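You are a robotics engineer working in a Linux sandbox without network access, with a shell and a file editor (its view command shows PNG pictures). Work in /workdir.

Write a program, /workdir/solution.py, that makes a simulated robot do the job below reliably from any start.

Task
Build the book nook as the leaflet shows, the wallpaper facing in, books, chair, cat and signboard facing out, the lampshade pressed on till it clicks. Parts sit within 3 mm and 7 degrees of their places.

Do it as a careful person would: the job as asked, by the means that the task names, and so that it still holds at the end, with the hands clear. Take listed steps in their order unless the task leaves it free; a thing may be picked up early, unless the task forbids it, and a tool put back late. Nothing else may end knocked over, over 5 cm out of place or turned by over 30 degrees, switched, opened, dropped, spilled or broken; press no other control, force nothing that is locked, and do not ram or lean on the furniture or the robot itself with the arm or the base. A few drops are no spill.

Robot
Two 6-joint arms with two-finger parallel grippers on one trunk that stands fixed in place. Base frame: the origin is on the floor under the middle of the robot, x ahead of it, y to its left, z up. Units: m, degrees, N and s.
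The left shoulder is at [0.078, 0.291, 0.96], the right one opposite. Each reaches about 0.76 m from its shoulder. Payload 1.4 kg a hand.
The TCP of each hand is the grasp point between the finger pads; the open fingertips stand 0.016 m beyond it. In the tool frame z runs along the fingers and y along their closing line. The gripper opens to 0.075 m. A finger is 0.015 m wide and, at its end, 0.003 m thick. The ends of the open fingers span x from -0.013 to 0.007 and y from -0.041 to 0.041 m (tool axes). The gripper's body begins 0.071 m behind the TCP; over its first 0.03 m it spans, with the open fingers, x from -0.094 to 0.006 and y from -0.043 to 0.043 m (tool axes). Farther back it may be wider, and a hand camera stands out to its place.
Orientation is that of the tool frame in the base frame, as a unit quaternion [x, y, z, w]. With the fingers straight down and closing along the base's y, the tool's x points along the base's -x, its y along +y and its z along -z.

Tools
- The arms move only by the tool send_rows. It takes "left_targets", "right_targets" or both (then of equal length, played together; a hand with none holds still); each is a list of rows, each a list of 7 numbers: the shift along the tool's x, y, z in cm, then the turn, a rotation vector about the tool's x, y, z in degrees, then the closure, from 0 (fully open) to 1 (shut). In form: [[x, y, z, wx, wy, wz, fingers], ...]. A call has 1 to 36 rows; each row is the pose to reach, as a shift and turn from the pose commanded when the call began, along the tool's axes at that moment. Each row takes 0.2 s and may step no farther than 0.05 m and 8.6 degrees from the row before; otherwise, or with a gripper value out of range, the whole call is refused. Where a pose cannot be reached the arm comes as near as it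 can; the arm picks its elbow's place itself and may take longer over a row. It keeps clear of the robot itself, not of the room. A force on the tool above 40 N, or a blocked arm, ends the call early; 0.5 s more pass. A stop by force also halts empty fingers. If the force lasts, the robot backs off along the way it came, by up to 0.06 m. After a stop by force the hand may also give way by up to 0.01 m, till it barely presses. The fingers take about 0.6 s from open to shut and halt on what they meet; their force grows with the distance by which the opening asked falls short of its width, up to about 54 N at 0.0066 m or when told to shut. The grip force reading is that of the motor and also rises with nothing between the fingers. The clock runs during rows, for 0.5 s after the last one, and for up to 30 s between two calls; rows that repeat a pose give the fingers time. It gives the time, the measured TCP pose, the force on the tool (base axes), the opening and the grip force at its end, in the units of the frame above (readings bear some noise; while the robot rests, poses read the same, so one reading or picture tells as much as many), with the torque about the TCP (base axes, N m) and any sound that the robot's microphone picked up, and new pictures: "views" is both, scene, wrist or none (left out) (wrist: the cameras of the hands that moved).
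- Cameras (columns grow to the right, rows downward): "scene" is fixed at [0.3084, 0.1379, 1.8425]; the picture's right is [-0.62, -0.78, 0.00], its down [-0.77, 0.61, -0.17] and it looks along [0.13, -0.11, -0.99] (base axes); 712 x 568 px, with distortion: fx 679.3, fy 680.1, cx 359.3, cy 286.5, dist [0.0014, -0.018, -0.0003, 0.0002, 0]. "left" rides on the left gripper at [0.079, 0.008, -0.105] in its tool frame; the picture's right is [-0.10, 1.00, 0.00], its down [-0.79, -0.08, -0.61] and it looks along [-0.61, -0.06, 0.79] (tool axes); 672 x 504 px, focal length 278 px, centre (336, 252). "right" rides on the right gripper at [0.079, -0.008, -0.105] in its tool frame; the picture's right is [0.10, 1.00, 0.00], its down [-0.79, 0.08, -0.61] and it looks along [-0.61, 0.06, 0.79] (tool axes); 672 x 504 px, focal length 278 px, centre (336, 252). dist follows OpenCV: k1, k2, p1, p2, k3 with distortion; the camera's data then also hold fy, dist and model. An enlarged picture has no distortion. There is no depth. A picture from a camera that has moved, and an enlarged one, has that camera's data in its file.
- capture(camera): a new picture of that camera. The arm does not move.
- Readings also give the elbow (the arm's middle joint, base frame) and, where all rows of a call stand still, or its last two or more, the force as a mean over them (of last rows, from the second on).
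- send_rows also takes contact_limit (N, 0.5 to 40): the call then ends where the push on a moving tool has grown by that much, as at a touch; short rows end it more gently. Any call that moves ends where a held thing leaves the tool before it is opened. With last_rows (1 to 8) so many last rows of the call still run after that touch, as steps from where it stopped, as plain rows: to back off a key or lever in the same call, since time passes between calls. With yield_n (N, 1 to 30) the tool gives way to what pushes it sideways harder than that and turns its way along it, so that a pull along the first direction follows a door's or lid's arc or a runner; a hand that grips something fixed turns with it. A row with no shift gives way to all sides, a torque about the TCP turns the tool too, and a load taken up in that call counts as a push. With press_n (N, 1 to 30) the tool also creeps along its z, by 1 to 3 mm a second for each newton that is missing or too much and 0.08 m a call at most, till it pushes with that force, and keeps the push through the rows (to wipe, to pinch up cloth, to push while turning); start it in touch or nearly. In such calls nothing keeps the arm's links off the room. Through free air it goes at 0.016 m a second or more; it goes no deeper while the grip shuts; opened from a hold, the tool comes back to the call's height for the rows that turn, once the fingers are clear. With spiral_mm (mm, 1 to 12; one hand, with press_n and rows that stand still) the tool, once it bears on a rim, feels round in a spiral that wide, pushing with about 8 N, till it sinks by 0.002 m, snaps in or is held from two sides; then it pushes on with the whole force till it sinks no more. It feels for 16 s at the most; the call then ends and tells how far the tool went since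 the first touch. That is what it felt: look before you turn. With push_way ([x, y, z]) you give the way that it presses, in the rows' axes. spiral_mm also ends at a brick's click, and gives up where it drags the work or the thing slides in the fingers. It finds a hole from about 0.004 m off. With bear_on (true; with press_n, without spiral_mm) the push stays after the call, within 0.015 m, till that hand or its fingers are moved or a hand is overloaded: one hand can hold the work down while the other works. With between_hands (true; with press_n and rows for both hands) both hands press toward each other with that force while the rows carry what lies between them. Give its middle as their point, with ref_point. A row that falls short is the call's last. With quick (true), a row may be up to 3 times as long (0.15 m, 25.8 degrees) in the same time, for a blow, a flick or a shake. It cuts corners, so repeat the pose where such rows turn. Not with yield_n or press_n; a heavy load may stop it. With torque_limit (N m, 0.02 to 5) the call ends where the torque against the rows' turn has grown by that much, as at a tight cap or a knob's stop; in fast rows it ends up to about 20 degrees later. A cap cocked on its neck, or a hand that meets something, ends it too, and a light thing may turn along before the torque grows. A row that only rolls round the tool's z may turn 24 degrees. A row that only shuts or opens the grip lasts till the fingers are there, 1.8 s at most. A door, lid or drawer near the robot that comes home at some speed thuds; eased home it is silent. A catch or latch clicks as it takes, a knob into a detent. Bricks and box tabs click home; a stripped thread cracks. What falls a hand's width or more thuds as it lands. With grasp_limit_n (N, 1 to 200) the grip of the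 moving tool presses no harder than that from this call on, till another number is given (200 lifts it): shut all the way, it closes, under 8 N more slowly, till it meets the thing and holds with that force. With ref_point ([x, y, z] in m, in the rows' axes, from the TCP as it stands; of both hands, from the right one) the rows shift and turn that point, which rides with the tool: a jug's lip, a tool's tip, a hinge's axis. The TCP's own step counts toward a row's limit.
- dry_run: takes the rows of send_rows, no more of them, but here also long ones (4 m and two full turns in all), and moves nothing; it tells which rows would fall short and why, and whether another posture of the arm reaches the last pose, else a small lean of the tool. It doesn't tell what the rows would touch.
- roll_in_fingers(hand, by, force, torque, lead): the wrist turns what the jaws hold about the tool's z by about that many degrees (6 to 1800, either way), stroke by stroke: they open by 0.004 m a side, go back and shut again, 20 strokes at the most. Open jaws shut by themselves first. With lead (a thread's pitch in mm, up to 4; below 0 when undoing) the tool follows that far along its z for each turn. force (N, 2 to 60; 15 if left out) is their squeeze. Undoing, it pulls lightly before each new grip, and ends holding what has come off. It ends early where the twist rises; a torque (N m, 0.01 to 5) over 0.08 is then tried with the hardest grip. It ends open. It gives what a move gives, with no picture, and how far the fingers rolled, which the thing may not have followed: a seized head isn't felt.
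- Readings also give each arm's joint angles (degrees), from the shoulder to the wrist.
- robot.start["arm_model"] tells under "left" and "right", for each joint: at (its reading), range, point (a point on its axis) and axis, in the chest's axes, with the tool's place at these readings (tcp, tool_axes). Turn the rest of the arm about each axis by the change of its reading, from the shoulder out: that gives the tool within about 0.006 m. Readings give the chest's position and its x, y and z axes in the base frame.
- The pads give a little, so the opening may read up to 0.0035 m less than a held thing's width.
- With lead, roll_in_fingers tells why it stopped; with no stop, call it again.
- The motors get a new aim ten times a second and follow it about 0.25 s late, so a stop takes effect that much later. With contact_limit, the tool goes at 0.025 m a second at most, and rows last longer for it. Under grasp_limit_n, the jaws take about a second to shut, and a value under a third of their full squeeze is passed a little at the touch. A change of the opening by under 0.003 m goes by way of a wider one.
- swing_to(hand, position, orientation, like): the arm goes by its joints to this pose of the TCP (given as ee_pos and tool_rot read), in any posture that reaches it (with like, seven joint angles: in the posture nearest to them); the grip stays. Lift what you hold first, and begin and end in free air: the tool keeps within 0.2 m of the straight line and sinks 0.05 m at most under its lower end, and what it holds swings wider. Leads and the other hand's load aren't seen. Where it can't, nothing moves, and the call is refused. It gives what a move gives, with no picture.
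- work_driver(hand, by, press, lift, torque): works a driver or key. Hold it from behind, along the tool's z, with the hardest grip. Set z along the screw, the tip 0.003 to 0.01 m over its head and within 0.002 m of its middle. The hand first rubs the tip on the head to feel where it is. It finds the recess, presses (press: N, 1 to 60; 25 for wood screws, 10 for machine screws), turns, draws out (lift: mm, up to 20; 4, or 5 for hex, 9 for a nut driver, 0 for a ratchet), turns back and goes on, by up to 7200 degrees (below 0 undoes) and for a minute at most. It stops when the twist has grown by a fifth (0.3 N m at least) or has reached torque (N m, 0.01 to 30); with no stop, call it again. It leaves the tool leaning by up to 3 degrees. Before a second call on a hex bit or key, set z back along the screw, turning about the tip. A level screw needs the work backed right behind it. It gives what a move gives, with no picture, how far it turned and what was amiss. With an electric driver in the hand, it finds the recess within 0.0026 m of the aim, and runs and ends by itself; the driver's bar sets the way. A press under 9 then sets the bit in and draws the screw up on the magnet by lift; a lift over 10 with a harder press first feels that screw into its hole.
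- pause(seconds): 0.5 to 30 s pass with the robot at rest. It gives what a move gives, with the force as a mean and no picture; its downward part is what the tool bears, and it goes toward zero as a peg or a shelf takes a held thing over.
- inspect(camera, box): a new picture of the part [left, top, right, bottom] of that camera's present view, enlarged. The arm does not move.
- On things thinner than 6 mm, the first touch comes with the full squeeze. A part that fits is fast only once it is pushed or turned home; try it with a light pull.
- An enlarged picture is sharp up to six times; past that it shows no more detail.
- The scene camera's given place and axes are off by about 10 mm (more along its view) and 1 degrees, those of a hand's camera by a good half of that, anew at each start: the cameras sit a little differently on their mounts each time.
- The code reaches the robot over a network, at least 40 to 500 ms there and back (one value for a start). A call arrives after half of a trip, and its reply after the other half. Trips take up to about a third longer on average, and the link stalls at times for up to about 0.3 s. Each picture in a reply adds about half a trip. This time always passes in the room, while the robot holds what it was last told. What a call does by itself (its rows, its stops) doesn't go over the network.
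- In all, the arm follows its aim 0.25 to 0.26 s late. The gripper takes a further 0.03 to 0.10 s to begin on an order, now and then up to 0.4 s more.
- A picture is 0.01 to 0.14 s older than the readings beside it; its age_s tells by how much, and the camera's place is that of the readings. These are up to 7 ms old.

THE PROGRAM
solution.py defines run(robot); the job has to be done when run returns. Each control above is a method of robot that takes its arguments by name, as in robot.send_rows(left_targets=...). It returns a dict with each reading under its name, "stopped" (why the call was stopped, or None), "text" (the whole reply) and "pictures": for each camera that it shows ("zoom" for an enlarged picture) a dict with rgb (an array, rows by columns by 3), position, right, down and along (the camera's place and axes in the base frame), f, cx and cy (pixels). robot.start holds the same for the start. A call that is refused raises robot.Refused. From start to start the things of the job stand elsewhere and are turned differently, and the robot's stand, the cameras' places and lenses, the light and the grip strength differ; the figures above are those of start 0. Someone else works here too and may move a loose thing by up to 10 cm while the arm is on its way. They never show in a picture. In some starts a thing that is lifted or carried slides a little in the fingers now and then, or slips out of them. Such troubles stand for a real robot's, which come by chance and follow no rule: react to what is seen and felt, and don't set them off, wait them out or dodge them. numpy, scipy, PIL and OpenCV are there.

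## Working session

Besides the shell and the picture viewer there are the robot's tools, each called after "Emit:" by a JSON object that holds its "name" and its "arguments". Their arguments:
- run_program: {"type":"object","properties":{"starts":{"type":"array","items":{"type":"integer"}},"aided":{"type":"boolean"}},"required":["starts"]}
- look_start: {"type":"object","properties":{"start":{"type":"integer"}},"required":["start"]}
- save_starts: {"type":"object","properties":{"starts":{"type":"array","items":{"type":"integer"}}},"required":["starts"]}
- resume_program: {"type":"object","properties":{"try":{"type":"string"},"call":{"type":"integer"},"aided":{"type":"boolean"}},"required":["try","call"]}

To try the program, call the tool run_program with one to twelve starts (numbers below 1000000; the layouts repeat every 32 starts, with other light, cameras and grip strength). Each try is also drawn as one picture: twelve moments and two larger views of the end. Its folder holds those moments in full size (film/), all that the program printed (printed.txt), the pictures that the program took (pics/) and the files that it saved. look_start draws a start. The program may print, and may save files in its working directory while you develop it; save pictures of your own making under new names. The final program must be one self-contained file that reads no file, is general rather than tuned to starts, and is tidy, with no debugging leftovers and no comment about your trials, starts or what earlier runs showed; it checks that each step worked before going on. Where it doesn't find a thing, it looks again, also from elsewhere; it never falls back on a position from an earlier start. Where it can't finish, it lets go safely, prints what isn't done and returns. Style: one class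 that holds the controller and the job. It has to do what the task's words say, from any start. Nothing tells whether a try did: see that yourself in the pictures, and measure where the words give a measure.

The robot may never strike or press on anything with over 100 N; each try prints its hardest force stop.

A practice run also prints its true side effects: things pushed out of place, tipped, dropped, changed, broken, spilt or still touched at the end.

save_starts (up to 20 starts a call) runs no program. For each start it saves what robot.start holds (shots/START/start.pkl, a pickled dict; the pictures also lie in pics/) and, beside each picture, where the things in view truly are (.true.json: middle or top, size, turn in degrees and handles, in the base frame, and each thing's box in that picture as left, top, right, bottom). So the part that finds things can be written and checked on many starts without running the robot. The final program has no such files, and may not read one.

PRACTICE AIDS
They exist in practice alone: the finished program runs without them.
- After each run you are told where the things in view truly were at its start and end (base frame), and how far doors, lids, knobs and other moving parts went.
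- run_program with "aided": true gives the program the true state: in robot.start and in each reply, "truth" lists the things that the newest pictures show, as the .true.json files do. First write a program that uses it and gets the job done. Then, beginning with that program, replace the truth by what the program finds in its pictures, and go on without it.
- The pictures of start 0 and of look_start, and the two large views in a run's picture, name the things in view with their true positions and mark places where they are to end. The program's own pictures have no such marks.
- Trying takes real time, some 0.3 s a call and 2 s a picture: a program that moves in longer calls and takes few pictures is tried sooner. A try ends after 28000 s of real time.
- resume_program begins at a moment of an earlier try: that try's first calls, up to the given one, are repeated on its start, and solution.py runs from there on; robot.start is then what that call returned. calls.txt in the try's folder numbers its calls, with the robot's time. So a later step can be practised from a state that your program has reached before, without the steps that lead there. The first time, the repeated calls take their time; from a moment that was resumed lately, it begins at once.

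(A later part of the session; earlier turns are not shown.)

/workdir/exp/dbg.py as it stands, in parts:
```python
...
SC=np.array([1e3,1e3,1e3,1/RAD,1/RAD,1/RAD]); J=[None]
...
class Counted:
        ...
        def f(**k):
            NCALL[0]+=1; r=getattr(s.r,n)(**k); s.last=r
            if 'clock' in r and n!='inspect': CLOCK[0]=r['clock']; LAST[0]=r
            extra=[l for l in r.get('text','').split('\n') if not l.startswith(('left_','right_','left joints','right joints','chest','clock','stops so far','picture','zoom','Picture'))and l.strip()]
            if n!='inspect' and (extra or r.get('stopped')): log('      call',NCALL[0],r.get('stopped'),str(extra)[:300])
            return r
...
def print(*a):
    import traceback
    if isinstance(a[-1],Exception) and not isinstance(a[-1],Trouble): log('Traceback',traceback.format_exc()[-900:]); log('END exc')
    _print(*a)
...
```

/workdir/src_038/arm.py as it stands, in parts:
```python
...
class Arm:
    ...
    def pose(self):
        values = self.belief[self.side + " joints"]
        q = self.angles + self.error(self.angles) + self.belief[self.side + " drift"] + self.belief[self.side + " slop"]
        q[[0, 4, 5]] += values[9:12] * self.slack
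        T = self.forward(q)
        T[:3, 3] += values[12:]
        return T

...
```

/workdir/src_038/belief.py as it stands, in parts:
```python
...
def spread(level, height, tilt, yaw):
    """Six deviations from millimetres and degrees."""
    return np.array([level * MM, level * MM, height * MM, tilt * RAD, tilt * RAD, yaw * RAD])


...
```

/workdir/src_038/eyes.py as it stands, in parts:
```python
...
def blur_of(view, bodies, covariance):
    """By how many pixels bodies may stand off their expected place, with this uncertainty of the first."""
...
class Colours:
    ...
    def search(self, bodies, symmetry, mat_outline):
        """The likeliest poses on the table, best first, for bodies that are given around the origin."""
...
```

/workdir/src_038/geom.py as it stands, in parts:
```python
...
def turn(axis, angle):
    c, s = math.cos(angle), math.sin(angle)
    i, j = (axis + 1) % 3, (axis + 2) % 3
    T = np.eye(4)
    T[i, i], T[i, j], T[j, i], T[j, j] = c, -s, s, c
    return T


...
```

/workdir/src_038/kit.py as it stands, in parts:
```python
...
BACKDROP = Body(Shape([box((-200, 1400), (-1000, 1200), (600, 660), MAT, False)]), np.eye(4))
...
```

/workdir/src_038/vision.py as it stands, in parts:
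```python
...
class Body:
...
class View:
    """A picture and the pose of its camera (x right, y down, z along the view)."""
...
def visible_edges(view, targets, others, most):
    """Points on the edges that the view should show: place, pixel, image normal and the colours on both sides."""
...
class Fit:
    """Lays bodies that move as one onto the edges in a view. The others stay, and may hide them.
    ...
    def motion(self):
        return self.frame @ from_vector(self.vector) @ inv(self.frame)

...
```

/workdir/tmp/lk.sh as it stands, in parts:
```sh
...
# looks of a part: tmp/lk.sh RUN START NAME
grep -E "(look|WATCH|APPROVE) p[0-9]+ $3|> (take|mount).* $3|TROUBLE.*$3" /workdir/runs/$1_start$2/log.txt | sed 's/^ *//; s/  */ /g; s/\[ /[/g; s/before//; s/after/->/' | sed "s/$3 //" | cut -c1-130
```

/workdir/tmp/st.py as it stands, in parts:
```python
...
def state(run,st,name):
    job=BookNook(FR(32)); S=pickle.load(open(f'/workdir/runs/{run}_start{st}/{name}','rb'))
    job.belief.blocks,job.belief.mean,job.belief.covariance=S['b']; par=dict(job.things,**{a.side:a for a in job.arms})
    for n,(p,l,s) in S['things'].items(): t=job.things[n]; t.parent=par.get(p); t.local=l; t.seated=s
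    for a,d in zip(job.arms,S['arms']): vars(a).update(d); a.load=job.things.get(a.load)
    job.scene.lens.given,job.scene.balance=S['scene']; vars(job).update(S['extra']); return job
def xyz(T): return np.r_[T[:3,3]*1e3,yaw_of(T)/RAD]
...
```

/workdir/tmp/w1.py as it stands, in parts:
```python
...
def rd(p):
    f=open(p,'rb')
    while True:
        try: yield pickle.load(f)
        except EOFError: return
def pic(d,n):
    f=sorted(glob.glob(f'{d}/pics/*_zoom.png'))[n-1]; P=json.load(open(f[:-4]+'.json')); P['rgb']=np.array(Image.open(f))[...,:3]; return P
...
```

```bash
cd /workdir && cat tmp/w1.py | head -30; ls runs/038_start27/s00[56]*; cat src/vision.py
```

```text
import sys,re
exec(open('/workdir/tmp/new.py').read())
from PIL import Image
def rd(p):
    f=open(p,'rb')
    while True:
        try: yield pickle.load(f)
        except EOFError: return
def pic(d,n):
    f=sorted(glob.glob(f'{d}/pics/*_zoom.png'))[n-1]; P=json.load(open(f[:-4]+'.json')); P['rgb']=np.array(Image.open(f))[...,:3]; return P
K={k.name:k for k in kit()}; SC=np.array([1e3,1e3,1e3,1/RAD,1/RAD,1/RAD])
def in_grip(rel,*dev):
    pad=inv(rel)@shift(*PAD); axes=np.block([[pad[:3,:3],np.cross(pad[:3,3],pad[:3,:3].T).T],[np.zeros((3,3)),pad[:3,:3]]]); return axes*dev*np.repeat((MM,RAD),3)
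def cases(d):
    F=list(rd(d+'/fits.pkl'))
    for f in F:
        if f['held'] and f['name'].endswith('wall') and f['hand'] is not None and math.dist(f['hand'][0][:3,3],apply(f['pose'],(0,0,.107)))<.05:
            v=View(pic(d,f['n']),f['cam'],f['balance']); b=[Body(K[f['name']].shape,f['pose'])]
            others=in_line(v.eye,b,[Body(K[q].shape,T) for q,T in f['others']]+[Body(finger_shape(f['hand'][1]),f['hand'][0]),Body(PALM,f['hand'][0])])+[BACKDROP]
            yield f,v,b,others,inv(f['hand'][0])@f['pose']
if __name__=='__main__':
  for d in sorted(glob.glob(f'/workdir/runs/{sys.argv[1]}')):
    for f,v,b,others,rel in cases(d):
        base=in_grip(rel,.4,.4,.3,.5,.2,.5); out=[]
        for more in (np.zeros((6,1)),np.c_[in_grip(rel,1.5,0.1,1.5,.1,3,.1),spread(0,6,0,0)]):
            c=base@base.T+more@more.T; fit=Fit(v,b,c,others).search(int(np.clip(3*blur_of(v,b,c),6,90))); out.append(fit)
        print(d[-11:],f['n'],f['name'][:5],f'{out[0].support:.2f} {out[1].support:.2f}',out[1].count,(out[1].vector*SC).round(1),flush=True)
runs/038_start27/s0057.pkl
runs/038_start27/s0059.pkl
runs/038_start27/s0061.pkl
runs/038_start27/s0063.pkl
runs/038_start27/s0065.pkl
runs/038_start27/s0067.pkl


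# ---------------------------------------------------------------- solids and pictures

UNKNOWN = (math.nan,) * 3


class Solid:
    """A convex piece, given by its corners in mm. Its paint is a colour, or a function of place and normal."""

    def __init__(self, corners, paint, outline=True):
        points = np.array(corners, float) * MM
        hull = ConvexHull(points)
        self.points, self.paint = points[hull.vertices], paint
        self.planes = hull.equations[np.unique(np.round(hull.equations, 5) + 0.0, axis=0, return_index=True)[1]]
        self.centre = (points.min(0) + points.max(0)) / 2
        self.radius = np.linalg.norm(points - self.centre, axis=1).max()
        edges = []
        for face, (tri, others) in enumerate(zip(hull.simplices, hull.neighbors)):
            for k, other in enumerate(others):
                n, m = hull.equations[face, :3], hull.equations[other, :3]
                if outline and other > face and n @ m < 0.9999:
                    edges.append([points[tri[k - 1]], points[tri[k - 2]], n, m])
        self.edges = np.array(edges).reshape(-1, 4, 3)

    def colours(self, points, normals):
        return self.paint(points / MM, normals) if callable(self.paint) else self.paint


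def box(xs, ys, zs, paint, outline=True):
    return Solid([(x, y, z) for x in xs for y in ys for z in zs], paint, outline)


def lathe(profile, paint, at=(0, 0), sides=24, outline=True):
    """A convex solid of revolution through the (radius, height) pairs."""
    a = np.arange(sides) * 2 * math.pi / sides
    grow = 2 / (1 + math.cos(math.pi / sides))
    return Solid([(at[0] + grow * r * c, at[1] + grow * r * s, z)
                  for r, z in profile for c, s in zip(np.cos(a), np.sin(a))], paint, outline)


def rectangle(x, y, width, height):
    return np.array([(-1, -1), (1, -1), (1, 1), (-1, 1), (-1, -1)]) * (width / 2, height / 2) + (x, y)


def ellipse(x, y, a, b):
    t = np.linspace(0, 2 * math.pi, 65)
    return np.c_[x + a * np.cos(t), y + b * np.sin(t)]


def marks(lines, axis, level, side):
    """Lines drawn on the face at this level of an axis, which looks to this side, as edges."""
    normal = side * np.eye(3)[axis]
    lines = [np.insert(np.array(line, float), axis, level, axis=1) * MM for line in lines]
    return np.array([[a, b, normal, normal] for line in lines for a, b in zip(line, line[1:])])


class Shape:
    """Solids and the lines drawn on them. The bulk is what the hands keep clear of."""

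    def __init__(self, solids, *drawn, bulk=None):
        self.solids, self.bulk = solids, bulk or solids
        self.edges = np.concatenate([s.edges for s in solids] + list(drawn))
        bend = (self.edges[:, 2] * self.edges[:, 3]).sum(1)
        self.crease = (bend < 0.85) | (bend > 0.99999)
        self.points = np.concatenate([s.points for s in solids])
        self.low, self.high = self.points.min(0), self.points.max(0)
        self.corners = np.array([(x, y, z) for x in (self.low[0], self.high[0]) for y in (self.low[1], self.high[1])
                                 for z in (self.low[2], self.high[2])])
        self.centres = np.array([s.centre for s in solids])
        self.radii = np.array([s.radius for s in solids])


def shape_cloud(shape):
    """Points along the edges of a shape, some 5 mm apart."""
    ends = np.concatenate([solid.edges[:, :2] for solid in shape.solids])
    points = np.concatenate([np.linspace(a, b, int(np.linalg.norm(b - a) / (5 * MM)) + 2) for a, b in ends] + [shape.points])
    return points[np.unique(np.round(points / (4 * MM)), axis=0, return_index=True)[1]]


class Body:
    def __init__(self, shape, at, name=""):
        self.shape, self.pose, self.name = shape, at, name


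def cast(eye, rays, bodies, shrink=0.0):
    """Distance, colour and normal of what each ray meets first."""
    depth = np.full(len(rays), np.inf)
    colour, normal = np.full((len(rays), 3), np.nan), np.zeros((len(rays), 3))
    for body in bodies:
        R = body.pose[:3, :3]
        origin, ways = (eye - body.pose[:3, 3]) @ R, rays @ R
        to = body.shape.centres - origin
        near = (to ** 2).sum(1)[:, None] - (to @ ways.T) ** 2 < body.shape.radii[:, None] ** 2
        for k in np.flatnonzero(near.any(1)):
            solid, i = body.shape.solids[k], np.flatnonzero(near[k])
            slope = ways[i] @ solid.planes[:, :3].T
            t = -(solid.planes[:, :3] @ origin + solid.planes[:, 3] + shrink) / np.where(slope == 0, 1e-12, slope)
            entries = np.where(slope < 0, t, -np.inf)
            face, enter = entries.argmax(1), entries.max(1)
            hit = (enter > 0) & (enter < np.where(slope >= 0, t, np.inf).min(1)) & (enter < depth[i])
            if hit.any():
                i, n = i[hit], solid.planes[face[hit], :3]
                depth[i], normal[i] = enter[hit], n @ R.T
                colour[i] = solid.colours(origin + ways[i] * enter[hit, None], n)
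    return depth, colour, normal


def logs(rgb):
    return np.log(np.asarray(rgb, np.float32) + 8)


def chroma(log_rgb):
    return log_rgb[..., ::2] - log_rgb[..., 1:2]


class View:
    """A picture and the pose of its camera (x right, y down, z along the view)."""

    def __init__(self, picture, at=None, balance=(0, 0, 0)):
        self.rgb = picture["rgb"]
        axes = np.array([picture["right"], picture["down"], picture["along"]]).T
        self.given = pose(Rotation.from_matrix(axes).as_matrix(), picture["position"])
        self.pose = self.given if at is None else at
        self.f = np.array([picture["f"], picture.get("fy", picture["f"])])
        self.centre = np.array([picture["cx"], picture["cy"]]) - 0.5
        self.size = np.array(self.rgb.shape[1::-1])
        self.balance = np.array(balance, np.float32)
        self.smooth = cv2.GaussianBlur(self.rgb.astype(np.float32), (0, 0), 0.6)

    @property
    def eye(self):
        return self.pose[:3, 3]

    def project(self, points):
        c = (points - self.eye) @ self.pose[:3, :3]
        return c[..., :2] / np.maximum(c[..., 2:], 1e-3) * self.f + self.centre

    def rays(self, pixels):
        d = (np.asarray(pixels) - self.centre) / self.f
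        return unit(np.concatenate([d, np.ones_like(d[..., :1])], -1)) @ self.pose[:3, :3].T

    def on_level(self, pixels, z):
        rays = self.rays(pixels)
        return self.eye + rays * (z - self.eye[2]) / rays[..., 2:]

    def inside(self, pixels, margin=3):
        return ((pixels > margin) & (pixels < self.size - 1 - margin)).all(-1)

    def sample(self, pixels):
        p = pixels.astype(np.float32)
        return cv2.remap(self.smooth, p[..., 0], p[..., 1], cv2.INTER_LINEAR, borderMode=cv2.BORDER_REPLICATE)


def visible_edges(view, targets, others, most):
    """Points on the edges that the view should show: place, pixel, image normal and the colours on both sides."""
    ends = []
    for body in targets:
        edges = body.shape.edges
        sight = unit(apply(inv(body.pose), view.eye) - edges[:, 0])
        one, two = (sight * edges[:, 2]).sum(1), (sight * edges[:, 3]).sum(1)
        keep = (one * two < 0) | (body.shape.crease & (np.minimum(one, two) > 0.12))
        ends.append(apply(body.pose, edges[keep, :2]))
    ends = np.concatenate(ends)
    middle = np.maximum((ends.mean(1) - view.eye) @ view.pose[:3, 2], 0.04)
    sight = unit(ends.mean(1) - view.eye)
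    length = np.linalg.norm(np.cross(ends[:, 1] - ends[:, 0], sight), axis=1) * view.f[0] / middle
    total = np.cumsum(length)
    s = np.arange(2, total[-1] if len(total) else 0, 4.0)
    k = np.searchsorted(total, s)
    way = ends[k, 1] - ends[k, 0]
    points = ends[k, 1] - way * ((total[k] - s) / length[k])[:, None]
    keep = np.flatnonzero(view.inside(view.project(points)) & ((points - view.eye) @ view.pose[:3, 2] > 0.03))
    keep = keep[np.linspace(0, len(keep) - 1, min(len(keep), most)).astype(int)]
    points, way = points[keep], unit(way[keep])
    bodies = list(targets) + list(others)
    distance = np.linalg.norm(points - view.eye, axis=1)
    keep = cast(view.eye, unit(points - view.eye), bodies, 0.12 * MM)[0] > distance
    points, way, distance = points[keep], way[keep], distance[keep]
    pixels = view.project(points)
    along = unit(view.project(points + way * 1e-5) - pixels)
    across = along[:, ::-1] * (-1, 1)
    depth, colour, normal = (a.reshape(2, len(points), *a.shape[1:]) for a in cast(
        view.eye, view.rays(np.concatenate([pixels - 2 * across, pixels + 2 * across])), bodies))
    step = 25 * distance / view.f[0]
    same = ((np.nan_to_num(colour[0]) == np.nan_to_num(colour[1])).all(1) & ((normal[0] * normal[1]).sum(1) > 0.9)
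            & (np.abs(np.minimum(depth, 9)[0] - np.minimum(depth, 9)[1]) < step))
    keep = ~same & (depth.min(0) > distance - step)
    return points[keep], pixels[keep], across[keep], colour[:, keep]


def edge_candidates(view, pixels, across, colours, reach):
    """Where, across each expected edge, the picture has steps, and how well each fits the expected colours."""
    s = np.arange(-reach - 4, reach + 5)
    line = pixels[:, None] + across[:, None] * s[:, None]
    along = across[:, None, ::-1] * (1, -1)
    rgb = sum(view.sample(line + along * t) for t in (-2.4, -1.2, 0, 1.2, 2.4)) / 5
    level = logs(rgb) + view.balance
    slope = np.linalg.norm(rgb[:, 4:-2] - rgb[:, 2:-4], axis=2)
    before, at, after = slope[:, :-2], slope[:, 1:-1], slope[:, 2:]
    peak = (at >= before) & (at > after) & view.inside(line[:, 4:-4], 1)
    offset = s[4:-4] + 0.5 * (before - after) / np.minimum(before - 2 * at + after, -1e-6)
    contrast = at / (rgb[:, 4:-4].mean(2) + 40)
    weight = peak * contrast ** 2 / (contrast ** 2 + 0.16 ** 2)
    for seen, wanted in ((level[:, 1:-7], colours[0]), (level[:, 7:-1], colours[1])):
        spread = 0.2 ** 2 + (4 * np.exp(-seen.mean(2))) ** 2
        miss = ((chroma(seen) - chroma(logs(wanted))[:, None]) ** 2).sum(2) / spread
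        miss += (np.maximum(np.abs(seen.mean(2) - logs(wanted).mean(1)[:, None] + 0.3) - 0.9, 0) / 0.35) ** 2
        weight = weight * np.where(np.isnan(miss), 0.7, 0.25 + 0.75 * np.exp(-0.5 * miss))
    best = np.argsort(-weight, axis=1)[:, :2 + reach // 3]
    weight = np.take_along_axis(weight, best, 1)
    return np.where(weight > 0, np.take_along_axis(offset, best, 1), 1e3), weight


class Fit:
    """Lays bodies that move as one onto the edges in a view. The others stay, and may hide them.

    The unknown is a small shift and turn in the first body's frame, with the covariance expected beforehand.
    Afterwards: motion (base frame), support (share of the plain edges that were found) and count (edge points in sight).
    """

    def __init__(self, view, bodies, covariance, others=()):
        self.view, self.frame, self.bodies, self.others = view, bodies[0].pose, bodies, others
        self.covariance, self.prior = covariance, np.linalg.inv(covariance)
        self.vector = np.zeros(6)
        self.support, self.count, self.evidence, self.plainness = 0.0, 0, np.zeros((6, 6)), None

    @property
    def motion(self):
        return self.frame @ from_vector(self.vector) @ inv(self.frame)

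    def gather(self, reach):
        view, motion = self.view, self.motion
        bodies = [Body(body.shape, motion @ body.pose) for body in self.bodies]
        points, pixels, across, colours = visible_edges(view, bodies, self.others, 450 + 50 * len(bodies))
        self.count = len(points)
        if self.count < 12:
            return None
        contrast = np.square(colours[0] - colours[1]).sum(1) / (colours.mean((0, 2)) + 40) ** 2
        self.plainness = np.nan_to_num(np.maximum(contrast / (contrast + 0.3 ** 2), 0.1), nan=0.7)
        c = (points - view.eye) @ view.pose[:3, :3]
        g = across * view.f / c[:, 2:]
        g = np.c_[g, -(g * c[:, :2]).sum(1) / c[:, 2]] @ view.pose[:3, :3].T
        rows = np.c_[g, np.cross(points - bodies[0].pose[:3, 3], g)] @ np.kron(np.eye(2), self.frame[:3, :3])
        return rows, *edge_candidates(view, pixels, across, colours, reach)

    @staticmethod
    def match(found, step, sigma):
        rows, offsets, weights = found
        return weights * np.exp(-0.5 * ((offsets - (rows @ step)[:, None]) / sigma) ** 2)

    def descend(self, found, step, sigmas):
        rows, offsets, _ = found
        for sigma in sigmas:
            match = self.match(found, step, sigma)
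            total = match.sum(1) + 0.08
            trust = min(1.0, 150 / len(rows)) / max(sigma, 0.7) ** 2
            self.evidence = trust * rows.T @ (rows * (match.sum(1) / total)[:, None])
            pull = trust * rows.T @ ((match * offsets).sum(1) / total)
            step = np.linalg.solve(self.evidence + self.prior, pull - self.prior @ self.vector)
        return step

    def merit(self, found, step, sigma):
        v = self.vector + step
        return 60 * np.log(1 + self.match(found, step, sigma).max(1) / 0.15).mean() - 0.5 * v @ self.prior @ v

    def search(self, reach):
        """Tries the shifts that move the outline by up to so many pixels, and refines the best few."""
        found = self.gather(int(reach * 1.2) + 3)
        if found:
            rows = found[0]
            root = np.linalg.cholesky(self.covariance)
            gain, axes = np.linalg.eigh(root.T @ rows.T @ rows @ root / len(rows))
            axes, gain = root @ axes[:, -3:], np.sqrt(2 * np.maximum(gain[-3:], 1e-9))
            pitch = max(2.0, reach / 7)
            ticks = [np.arange(-n, n + 1) * pitch / g for g in gain for n in [int(min(reach, 3 * g) / pitch)]]
            ticks[0] = ticks[0][np.abs(ticks[0]) * gain[0] < 3.5 * pitch]
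            steps = np.stack(np.meshgrid(*ticks), -1).reshape(-1, 3) @ axes.T
            few = [a[::max(1, len(rows) // 150)] for a in found]
            order = list(np.argsort([-self.merit(few, step, 0.8 * pitch) for step in steps]))
            tried = []
            while order and len(tried) < 5:
                first = steps[order[0]]
                tried.append(self.descend(found, first, np.geomspace(1.2 * pitch, 1.0, 14)))
                order = [k for k in order if np.sqrt(np.mean((few[0] @ (steps[k] - first)) ** 2)) > 1.2 * pitch]
            self.vector = self.vector + max(tried, key=lambda step: self.merit(found, step, 1.2))
        return self.refine()

    def refine(self, rounds=((7, 2.5), (4, 1.2))):
        for reach, sigma in rounds:
            found = self.gather(reach)
            if not found:
                self.support = 0.0
                return self
            step = self.descend(found, np.zeros(6), np.geomspace(sigma, 0.8, 8))
            self.vector = self.vector + step
            self.support = np.average(np.minimum(self.match(found, step, 1.0).max(1) / 0.25, 1), weights=self.plainness)
        return self
```

```bash
cd /workdir && cat > tmp/t11.py <<'E'
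__name__='x'; exec(open('/workdir/tmp/w1.py').read()); exec(open('/workdir/tmp/st.py').read())
d='/workdir/runs/038_start27'; F={(f['n'],f['name']):f for f in rd(d+'/fits.pkl')}
job=state('038',27,'s0065.pkl'); p=job.things['teapot']; f=F[44,'teapot']; print(xyz(p.pose),xyz(f['pose']))
v=View(pic(d,44),f['cam'],f['balance']); ims=[]
print(f['balance'])
for at in (p.pose, pose(p.pose[:3,:3],f['pose'][:3,3]), pose(p.pose[:3,:3],f['pose'][:3,3])@turn(2,math.pi)):
    c=np.diag(spread(3,1.4,.3,12)**2); b=[Body(p.shape,at)]
    fit=Fit(v,b,c,[BACKDROP]).search(int(np.clip(3*blur_of(v,b,c),6,90))); print(fit.support,fit.count,fit.vector*SC,blur_of(v,b,c))
    im=(255*(v.rgb[:,:,::-1]/255)**0.75).astype(np.uint8); im=cv2.resize(im,None,fx=3,fy=3,interpolation=cv2.INTER_CUBIC)
    px=visible_edges(v,[Body(p.shape,fit.motion@at)],[BACKDROP],900)[1]
    for u in px: cv2.circle(im,tuple(np.int32((u+.5)*3)),2,(255,255,0),-1)
    m=np.int32(px.mean(0)*3); ims.append(im[m[1]-270:m[1]+270,m[0]-270:m[0]+270])
cv2.imwrite('/workdir/tmp/a.png',np.hstack(ims))
E
python3 tmp/t11.py
```

```text
[ 444.62 -312.05  739.99 -126.62] [ 444.39 -317.7   739.86  140.9 ]
[0.14 0.18 0.15]
0.8270739644164176 133 [ 4.41  4.03 -1.16 -0.41  0.19  0.23] 28.068894160838816
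0.8054485910679327 137 [-0.08  0.44 -0.34 -0.23 -0.07 -0.22] 27.559298300946146
0.5932301988043992 138 [ 0.6  -2.13 -2.78  0.12 -0.13 -3.2 ] 28.10652545108675
```

View /workdir/tmp/a.png

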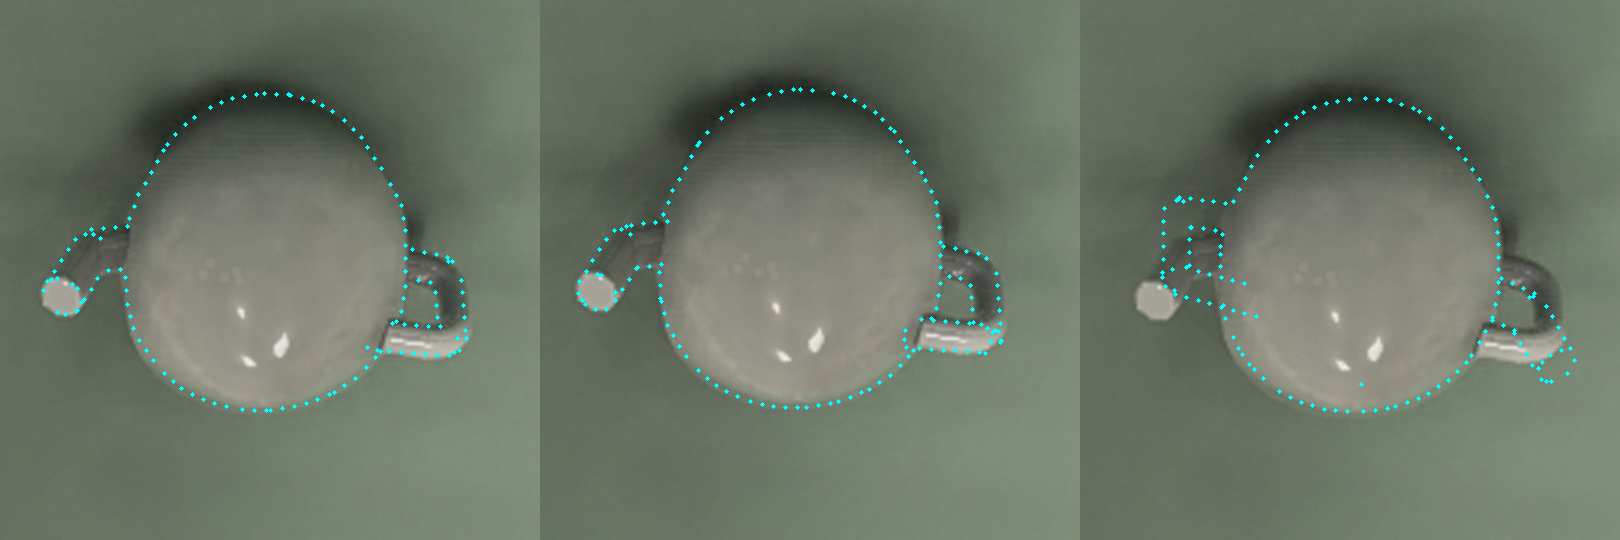

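```bash
cd /workdir && for n in teapot armchair shelf; do echo $n; for f in runs/03[678]_start*/log.txt; do awk -v n=$n '/> examine/{e=($0~n)} /recognise/{ if(e && $0~n){ for(i=1;i<=NF;i++) if($i~/^[0-9.]+$/){printf "%s ",$i; break}; e=0} }' $f; done; echo; done; grep -h "APPROVE" -B3 runs/038_start*/log.txt | grep "fit.*teapot" | awk '{print $5}' | tr '\n' ' '; echo; for s in $(ls -d runs/03[78]_start*); do echo $s; grep -A200 "> mount back beam" $s/log.txt | sed '/APPROVE.*back beam/q' | grep "look p\|WATCH\|clock wall\|picture wall" | tail -4 | cut -c1-130; done
```

```text
teapot
1.25 1.15 1.22 1.39 1.41 0.934 1.14 1.25 1.41 1.05 1.21 1.16 0.877 1.1 1.52 1.08 1.28 1.33 1.11 1.2 1.34 1.33 0.963 1.25 1.07 0.602 0.608 0.0647 0.0752 1.32 1.38 1.34 1.33 
armchair
1.46 1.63 1.61 1.49 1.16 1.58 1.31 1.43 1.22 1.16 1.59 1.59 1.5 1.43 1.39 1.6 1.57 1.54 1.5 1.61 1.61 1.63 1.63 1.63 1.31 1.51 1.53 1.64 1.56 1.64 1.64 
shelf
1.42 1.59 1.49 1.44 1.61 1.14 0.968 1.61 1.48 1.36 1.42 1.32 1.62 1.39 1.44 1.34 1.54 1.13 1.54 1.55 1.42 1.43 1.43 1.59 1.5 1.62 1.52 1.47 1.3 1.59 1.11 1.13 1.6 1.47 1.52 1.56 1.42 1.47 1.55 1.44 1.16 1.59 1.46 1.26 1.59 1.36 0.957 1.56 1.4 1.3 0.927 0.926 1.35 1 1.32 1.44 1.48 1.46 1.24 1.62 1.36 1.52 1.57 1.58 1.49 1.47 0.961 1.62 1.36 1.51 1.24 1.55 1.42 1.38 1.18 1.58 1.51 1.54 1.25 0.979 0.0974 1.61 1.33 1.24 1.6 1.52 
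0.87 0.82 0.86 0.90 0.96 0.95 0.47 0.50 0.81 0.81 0.86 0.94 
runs/037_start14
runs/037_start15
    look p213 back beam before [-2.1 -1.6  2.4 -0.2  0.6 -0. ] after [ 1.1 -1.   2.7 -0.3 -0.8 -0.2] 
      fit p214 l picture wall 0.99 n296 d [-0.  -0.3  0.1  0.9 -0.   0.1] sd [0.28 0.36 0.29 0.24 0.14 0.26] 0.0s
      fit p214 l clock wall 0.42 n142 d [ 0.3 -0.6 -0.1  0.6 -0.  -0.1] sd [0.31 0.48 0.3  0.23 0.15 0.15] 0.0s
      fit p214 l clock wall 0.95 n146 d [-0.   0.7 -0.9 -0.8 -0.1 -0. ] sd [0.6 0.7 0.4 2.5 0.3 0.5] 0.0s
runs/037_start19
      fit p210 l clock wall 0.96 n178 d [ 0.06  0.39  0.34 -0.22  0.07 -0.41] sd [0.6 0.6 0.4 2.5 0.2 0.5] 0.0s
    look p210 back beam before [ 0.9 -0.1  0.8  0.3 -0.1  0.1] after [-0.   0.3  1.1  0.1  0.2  0. ] 
      fit p211 l picture wall 0.83 n81 d [ 0.01  0.31 -0.08 -0.29  0.   -0.02] sd [0.4 0.5 0.3 0.3 0.2 0.1] 0.0s
      fit p211 l clock wall 0.95 n228 d [ 0.2   0.13  0.09  0.29  0.02 -0.1 ] sd [0.31 0.33 0.3  0.2  0.13 0.24] 0.0s
runs/037_start20
      fit p264 l clock wall 0.92 n119 d [-0.42  0.09 -0.09 -0.05 -0.17 -0.18] sd [0.5 0.5 0.4 2.5 0.2 0.5] 0.0s
    look p264 back beam before [-0.4  0.1  0.8 -0.1  0.5 -0.2] after [ 0.  -0.4  1.2 -0.1  0.3 -0.2] 
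      fit p265 l picture wall 0.94 n258 d [-0.1   0.24 -0.18  0.13  0.01  0.08] sd [0.27 0.33 0.32 0.19 0.14 0.23] 0.0s
      fit p265 l clock wall 0.90 n42 d [-0.    0.03 -0.01 -0.03 -0.01  0.02] sd [0.4 0.5 0.3 0.3 0.2 0.1] 0.0s
runs/037_start21
runs/037_start49
runs/037_start64
      fit p201 l clock wall 0.95 n227 d [ 0.1  -0.22  0.44 -0.28 -0.04 -0.49] sd [0.6 0.6 0.4 2.5 0.2 0.5] 0.0s
    look p201 back beam before [ 1.1 -0.7 -0.4 -0.  -0.3 -0.1] after [ 0.26 -0.24  0.19  0.16 -0.14 -0.15] 
      fit p202 l picture wall 0.94 n83 d [-0.05  0.23  0.11 -0.32  0.01 -0.11] sd [0.4 0.5 0.3 0.3 0.2 0.1] 0.0s
      fit p202 l clock wall 0.93 n243 d [ 0.09 -0.1   0.27  0.14 -0.05 -0.03] sd [0.29 0.32 0.3  0.19 0.14 0.24] 0.0s
runs/037_start68
      fit p225 l clock wall 0.97 n170 d [ 0.4  2.   0.5 -0.9  0.1 -0.2] sd [0.8 0.9 0.4 2.5 0.2 0.5] 0.0s
    look p225 back beam before [ 6.5 -0.2 -1.2  0.5 -0.3  0.3] after [-1.1 -0.2 -1.6  0.4 -0.1  0.5] 
      fit p226 l picture wall 0.92 n209 d [-0.8  0.6 -0.3  0.3 -0.2  0.5] sd [0.4 0.5 0.3 0.3 0.1 0.4] 0.0s
      fit p226 l clock wall 0.98 n141 d [-0.45  0.22 -0.16  0.49 -0.02 -0.05] sd [0.31 0.48 0.24 0.19 0.12 0.34] 0.0s
runs/037_start70
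      fit p221 l clock wall 0.95 n230 d [-0.1  -0.05  0.46 -0.43 -0.09 -0.47] sd [0.6 0.6 0.4 2.5 0.2 0.5] 0.0s
    look p221 back beam before [ 0.8 -0.8 -0.1 -0.3 -0.6  0.2] after [ 0.5 -0.6  0.3 -0.2 -0.3  0.1] 
      fit p222 l picture wall 0.95 n144 d [ 0.16  0.38 -0.05 -0.44  0.01 -0.03] sd [0.3 0.5 0.3 0.3 0.2 0.2] 0.0s
      fit p222 l clock wall 0.97 n259 d [ 0.22  0.08  0.29  0.29 -0.03 -0.07] sd [0.29 0.34 0.29 0.21 0.13 0.25] 0.0s
runs/037_start71
      fit p195 l clock wall 0.88 n141 d [-0.9 -0.4  0.   4.1 -0.1 -0.4] sd [0.5 0.5 0.4 2.5 0.2 0.5] 0.0s
    look p195 back beam before [-3.6  2.2  0.6 -0.1 -0.1 -0.1] after [ 0.13  0.31  0.42 -0.18 -0.07 -0.21] 
      fit p196 l picture wall 0.90 n249 d [-0.09  0.07  0.18  0.15  0.06  0.02] sd [0.29 0.26 0.32 0.11 0.14 0.12] 0.0s
      fit p196 l clock wall 0.90 n183 d [-0.07  0.08  0.25 -0.21  0.12  0.01] sd [0.31 0.32 0.32 0.2  0.14 0.24] 0.0s
runs/037_start72
      fit p246 l clock wall 0.93 n200 d [-0.5  0.1  0.1 -0.8 -0.  -0.3] sd [0.6 0.6 0.4 2.5 0.2 0.5] 0.0s
    look p246 back beam before [ 1.2 -0.3 -0.1  0.1 -0.3 -0.2] after [ 0.18 -0.14  0.37  0.2  -0.19 -0.31] 
      fit p247 l picture wall 0.93 n182 d [ 0.05  0.44  0.38 -0.44 -0.04  0.02] sd [0.3  0.33 0.3  0.14 0.15 0.14] 0.0s
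      fit p247 l clock wall 0.85 n193 d [ 0.02 -0.09 -0.13  0.25  0.13  0.02] sd [0.3  0.33 0.29 0.21 0.14 0.26] 0.0s
runs/037_start75
      fit p229 l picture wall 0.70 n242 d [-0.18  0.3   0.23  0.29  0.01 -0.04] sd [0.5 0.5 0.4 2.5 0.2 0.5] 0.0s
      fit p229 l picture wall 0.70 n241 d [-0.47  0.02  0.23  0.16  0.19 -0.12] sd [0.7 0.7 0.4 3.5 0.3 0.7] 0.0s
      fit p229 l clock wall 0.49 n188 d [ 0.17 -0.23  0.37 -0.02 -0.02 -0.28] sd [0.5 0.5 0.4 2.5 0.2 0.5] 0.0s
      fit p229 l clock wall 0.49 n187 d [ 0.22 -0.25  0.42  0.01 -0.05 -0.29] sd [0.7 0.7 0.4 3.5 0.3 0.7] 0.0s
runs/038_start21
      fit p234 l clock wall 0.86 n79 d [-0.5 -0.  -0.1  1.1 -0.3 -0.3] sd [0.6 0.5 0.4 2.5 0.2 0.5] 0.0s
    look p234 back beam before [ 1.4 -0.2  0.2  0.2  0.  -0.2] after [ 1.1 -0.5  0.2  0.3  0.3 -0.2] 
      fit p235 l picture wall 0.94 n163 d [-0.09  0.06 -0.07 -0.02  0.1   0.  ] sd [0.28 0.23 0.33 0.11 0.13 0.12] 0.0s
      fit p235 l clock wall 0.85 n149 d [ 0.2 -0.1  0.5 -0.8  0.2  0.1] sd [0.33 0.33 0.33 0.33 0.19 0.31] 0.0s
runs/038_start22
      fit p185 r clock wall 0.96 n152 d [ 0.4  0.6  0.3  0.4 -0.1 -0.2] sd [0.6 0.6 0.4 2.5 0.2 0.5] 0.0s
    look p185 back beam before [ 2.6 -1.2  0.9 -0.2 -0.1  0. ] after [ 0.5 -0.5  0.7 -0.1  0.  -0. ] 
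      fit p186 r picture wall 0.92 n231 d [-0.23  0.19 -0.27  0.41  0.09  0.09] sd [0.29 0.35 0.31 0.22 0.14 0.26] 0.0s
      fit p186 r clock wall 0.96 n154 d [-0.03  0.26  0.25 -0.23 -0.04 -0.  ] sd [0.32 0.35 0.3  0.18 0.16 0.13] 0.0s
runs/038_start23
      fit p190 l clock wall 0.90 n139 d [-0.4 -0.   0.2 -0.8 -0.  -0.3] sd [0.5 0.5 0.4 2.5 0.2 0.5] 0.0s
    look p190 back beam before [ 6.   0.2 -0.7  0.1 -0.6  0.1] after [ 0.6 -0.3 -0.  -0.3 -0.7 -0.1] 
      fit p191 l picture wall 0.94 n247 d [-0.1  0.3 -0.  -0.6  0.1 -0. ] sd [0.27 0.26 0.31 0.11 0.13 0.12] 0.0s
      fit p191 l clock wall 0.90 n178 d [-0.14 -0.11 -0.02  0.5   0.    0.01] sd [0.3  0.31 0.31 0.2  0.14 0.24] 0.0s
runs/038_start24
      fit p195 l clock wall 0.88 n151 d [-0.21 -0.14  0.37 -0.33 -0.02 -0.17] sd [0.5 0.5 0.4 2.5 0.2 0.5] 0.0s
    look p195 back beam before [ 1.1  0.1 -0.4 -0.  -0.2 -0.4] after [ 0.7 -0.  -0.1  0.2 -0.1 -0.4] 
      fit p196 l picture wall 0.96 n262 d [ 0.22  0.15 -0.05 -0.28 -0.02 -0.06] sd [0.28 0.24 0.31 0.1  0.13 0.12] 0.0s
      fit p196 l clock wall 0.88 n166 d [-0.21 -0.12  0.11  0.2   0.08 -0.03] sd [0.3  0.31 0.31 0.2  0.14 0.24] 0.0s
runs/038_start25
      fit p186 r clock wall 0.95 n228 d [-0.5  0.4 -0.4  0.7  0.  -0.4] sd [0.5 0.6 0.4 2.5 0.2 0.5] 0.0s
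    look p186 back beam before [ 0.33  0.41  0.29 -0.01 -0.04  0.14] after [ 1.   0.1 -0.1 -0.1 -0.   0. ] 
      fit p187 r picture wall 0.98 n107 d [ 0.04 -0.08  0.38 -0.29  0.    0.14] sd [0.33 0.48 0.31 0.23 0.16 0.15] 0.0s
      fit p187 r clock wall 0.95 n240 d [ 0.02  0.09 -0.12  0.2   0.09 -0.09] sd [0.27 0.35 0.29 0.24 0.14 0.24] 0.0s
runs/038_start26
      fit p183 r clock wall 1.00 n167 d [ 0.1  0.5  0.2  0.4 -0.1 -0.1] sd [0.5 0.6 0.4 2.5 0.2 0.5] 0.0s
    look p183 back beam before [-0.2 -1.5 -0.3 -0.1  0.   0.2] after [ 0.4 -0.7  0.5 -0.   0.1  0.1] 
      fit p184 r picture wall 0.94 n213 d [-0.26  0.34 -0.36  0.43  0.08 -0.06] sd [0.32 0.37 0.32 0.25 0.15 0.27] 0.0s
      fit p184 r clock wall 0.98 n170 d [ 0.2   0.06 -0.06 -0.27  0.05 -0.09] sd [0.36 0.33 0.29 0.14 0.16 0.14] 0.0s
runs/038_start27
runs/038_start28
      fit p207 l clock wall 0.96 n138 d [-1.5  0.3  0.3 -0.1 -0.2  0.4] sd [0.6 0.6 0.4 2.5 0.2 0.5] 0.0s
    look p207 back beam before [4.  2.  0.5 0.3 0.1 0. ] after [ 0.6  0.7  0.4 -0.1 -0.4 -0.1] 
      fit p208 l picture wall 0.91 n283 d [-0.09  0.43 -0.01  0.08 -0.06 -0.  ] sd [0.28 0.36 0.28 0.24 0.13 0.26] 0.0s
      fit p208 l clock wall 0.95 n129 d [ 0.13 -0.05  0.03  0.07  0.07  0.03] sd [0.31 0.48 0.27 0.22 0.15 0.18] 0.0s
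runs/038_start29
      fit p190 l clock wall 0.20 n155 d [ 0.3 -0.4  0.1  2.6 -0.1 -0.2] sd [0.5 0.5 0.4 2.5 0.2 0.5] 0.0s
      fit p190 l clock wall 0.21 n157 d [ 0.2 -0.6  0.1  2.6 -0.1 -0.2] sd [0.7 0.7 0.4 3.5 0.3 0.7] 0.0s
      fit p191 r picture wall 0.81 n143 d [-0.2  -0.33 -0.3   0.12  0.16  0.01] sd [0.5 0.5 0.5 0.2 0.2 0.3] 0.0s
      fit p191 r clock wall 0.95 n146 d [ 0.7 -0.8  0.5 -4.5 -0.4  0. ] sd [0.6 0.6 0.4 2.5 0.2 0.5] 0.0s
runs/038_start30
      fit p182 l clock wall 0.93 n150 d [-0.8 -0.3  0.3  0.6 -0.1  0. ] sd [0.5 0.5 0.4 2.5 0.2 0.5] 0.0s
    look p182 back beam before [-0.6  0.8 -0.2  0.1 -0.3 -0. ] after [ 0.26  0.47 -0.08  0.45 -0.1  -0.05] 
      fit p183 l picture wall 0.98 n168 d [-0.8  0.2 -0.1  0.4  0.1  0.1] sd [0.29 0.24 0.31 0.1  0.13 0.12] 0.0s
      fit p183 l clock wall 0.93 n170 d [ 0.01 -0.02  0.18 -0.27  0.01  0.14] sd [0.31 0.3  0.31 0.19 0.14 0.23] 0.0s
runs/038_start31
      fit p182 l clock wall 0.96 n200 d [-0.6  0.2 -0.2  0.3 -0.2 -0.6] sd [0.6 0.6 0.4 2.5 0.2 0.5] 0.0s
    look p182 back beam before [ 0.5  1.6  0.3  0.  -0.2  0.1] after [ 0.7  0.2 -0.1 -0.1 -0.3  0.2] 
      fit p183 l picture wall 0.90 n156 d [ 0.07 -0.16 -0.28  0.05  0.05  0.04] sd [0.4 0.5 0.3 0.3 0.2 0.1] 0.0s
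      fit p183 l clock wall 0.94 n232 d [ 0.12 -0.06  0.17 -0.04  0.06 -0.13] sd [0.29 0.32 0.29 0.19 0.13 0.24] 0.0s
```

```bash
cd /workdir && cat tmp/b9.py; python3 tmp/b9.py 2>&1 | tail -5; grep -n "class Thing" -A95 src/*.py | cut -d- -f3- | cut -c1-150
```

```text
exec(open('/workdir/tmp/w1.py').read().split("if __name__")[0])
Fake.Refused=KeyError; job=BookNook(Fake(32)); arms={a.side:a for a in job.arms}
for d in sorted(glob.glob('/workdir/runs/03[467]_start*')):
    try: F=list(rd(d+'/fits.pkl')); S=list(rd(d+'/sends.pkl'))
    except Exception as e: continue
    floor=None; looks=[]
    for f in F:
        if f['name']=='floor': floor=f['pose']
        if f['name'].endswith('beam') and f['held']: looks.append((f,floor))
    for (f,fl),(g,gl) in zip(looks,looks[1:]):
        ss=[s for s in S if f['call']<s['call']<g['call']]
        pr=[s for s in ss if s['by'] in('press','push')]
        if not pr or f['name']!=g['name'] or not (pr[0]['load']or'').endswith('beam'): continue
        a=arms[pr[0]['side']]; seat=fl@K[f['name']].seat
        T0=a.forward(pr[0]['q0']); B=f['pose']
        if (inv(seat)@B)[0,0]<0: B=B@turn(2,math.pi)
        side=1 if (inv(seat)@B)[2,0]<0 else -1
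        def ends(T): 
            e=apply(inv(seat)@T,[(side*.075,0,0),(-side*.075,0,0)])*1e3; return f'({side*(side*75-e[0,0]):5.1f},{e[0,1]:5.1f},{e[0,2]:4.1f}|{e[1,1]:5.1f},{e[1,2]:4.1f})'
        G=g['pose']; seat2=gl@K[f['name']].seat
        if (inv(seat)@G)[0,0]<0: G=G@turn(2,math.pi)
        radial=inv(seat)[:3,:3]@turn(2,pr[0]['q0'][0])[:3,0]
        print(d[-11:],f['name'][:2],a.side[0],f'{side:2d} rad{math.degrees(math.atan2(radial[1],radial[0])):4.0f}',ends(B),*[ends(a.forward(s['q'])@inv(T0)@B) for s in pr[:3]],len(pr),'=>',ends(seat@inv(seat2)@G))
037_start75 fr l -1 rad  64 ( -3.0, -0.3,13.8|  0.5,23.2) (  0.0, -1.0, 5.6| -1.3,10.9) (  0.8,  0.3, 6.1|  0.2, 8.0) (  0.5,  1.1, 6.2|  1.1, 7.9) 4 => ( -1.2,  1.6, 6.7|  2.0, 8.4)
037_start75 fr l -1 rad  64 ( -4.2, -0.2,13.6| -0.2,23.0) ( -0.6, -1.6, 6.1| -1.6,11.6) (  1.0,  0.2, 6.5| -0.1, 7.9) 2 => (  0.1,  0.4, 6.7|  0.8, 7.9)
037_start75 fr l -1 rad  64 ( -3.6,  1.1,12.9|  1.5,21.1) (  0.6, -0.1, 5.8| -0.2,11.2) (  0.9,  1.7, 6.3|  1.0, 8.0) 2 => ( -1.2,  1.6, 6.7|  1.2, 8.4)
037_start75 fr l -1 rad  64 ( -2.4, -2.4,13.0| -2.0,22.4) ( -0.9, -1.9, 5.4| -2.3,10.0) (  2.2, -0.5, 5.8| -0.5, 8.0) (  0.9,  0.1, 5.8|  0.6, 7.8) 4 => ( -0.7,  0.5, 6.6|  1.0, 8.4)
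037_start75 fr l -1 rad  64 ( -3.0, -0.3,13.6| -0.3,22.0) ( -0.1, -1.3, 5.2| -1.5,10.2) (  1.8,  0.2, 4.9| -0.2, 6.7) ( -0.2,  0.1,-0.8| -0.1,-0.5) 3 => (  0.1, -0.2,-1.5| -0.2,-0.2)
src/belief.py:74:class Thing:
    """A thing of the kit where it is believed to be: on the table, on another thing or in a hand."""

    def __init__(self, kind, belief):
        self.kind, self.name, self.shape, self.belief = kind, kind.name, kind.shape, belief
        self.parent, self.local, self.seated = None, None, False
        self.mishaps = np.zeros((2, len(kind.holds)))
        belief.reset(self.name, np.ones(6))

    @property
    def known(self):
        return self.local is not None and getattr(self.parent, "known", True)

    @property
    def keys(self):
        return [self.name] + (self.parent.keys if self.parent else [])

    @property
    def relative(self):
        return self.local @ from_vector(self.belief[self.name])

    @property
    def pose(self):
        return self.parent.pose @ self.relative if self.parent else self.relative

    @property
    def body(self):
        return Body(self.shape, self.pose, self.name)

    @property
    def leaning(self):
        """How far a wall's top stands behind its foot."""
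        return -WALL * MM * self.relative[2, 1]

    def put(self, parent, local, deviations):
        """Starts afresh from a pose in the parent's frame."""
        self.parent, self.local = parent, local
        self.belief.reset(self.name, deviations)

    def hand_over(self, parent):
        """Changes the parent, and keeps the pose and all that is known of it."""
        local, slope = self.belief.linear(lambda: inv(parent.pose) @ self.pose if parent else self.pose,
                                          self.keys + (parent.keys if parent else []))
        self.parent, self.local = parent, local
        self.belief.replace(self.name, slope)

    def loosen(self, deviations):
        self.belief.fade(self.name, np.ones(6), deviations)

    def in_grip(self, *deviations):
        """How millimetres along and degrees about the tool's axes, at the finger pads, move the held thing."""
        pad = inv(self.relative) @ shift(*PAD)
        axes = np.block([[pad[:3, :3], np.cross(pad[:3, 3], pad[:3, :3].T).T], [np.zeros((3, 3)), pad[:3, :3]]])
        return axes * deviations * np.repeat((MM, RAD), 3)

    def settle(self):
        """Takes the thing to stand on the table, under the place where it is."""
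        at = self.pose
        self.put(None, upright(*at[:2, 3], TABLE_Z - self.shape.low[2], yaw_of(at)),
                 spread(2, 0.3, 0.05, 2 if self.kind.symmetry else 0.05))
```

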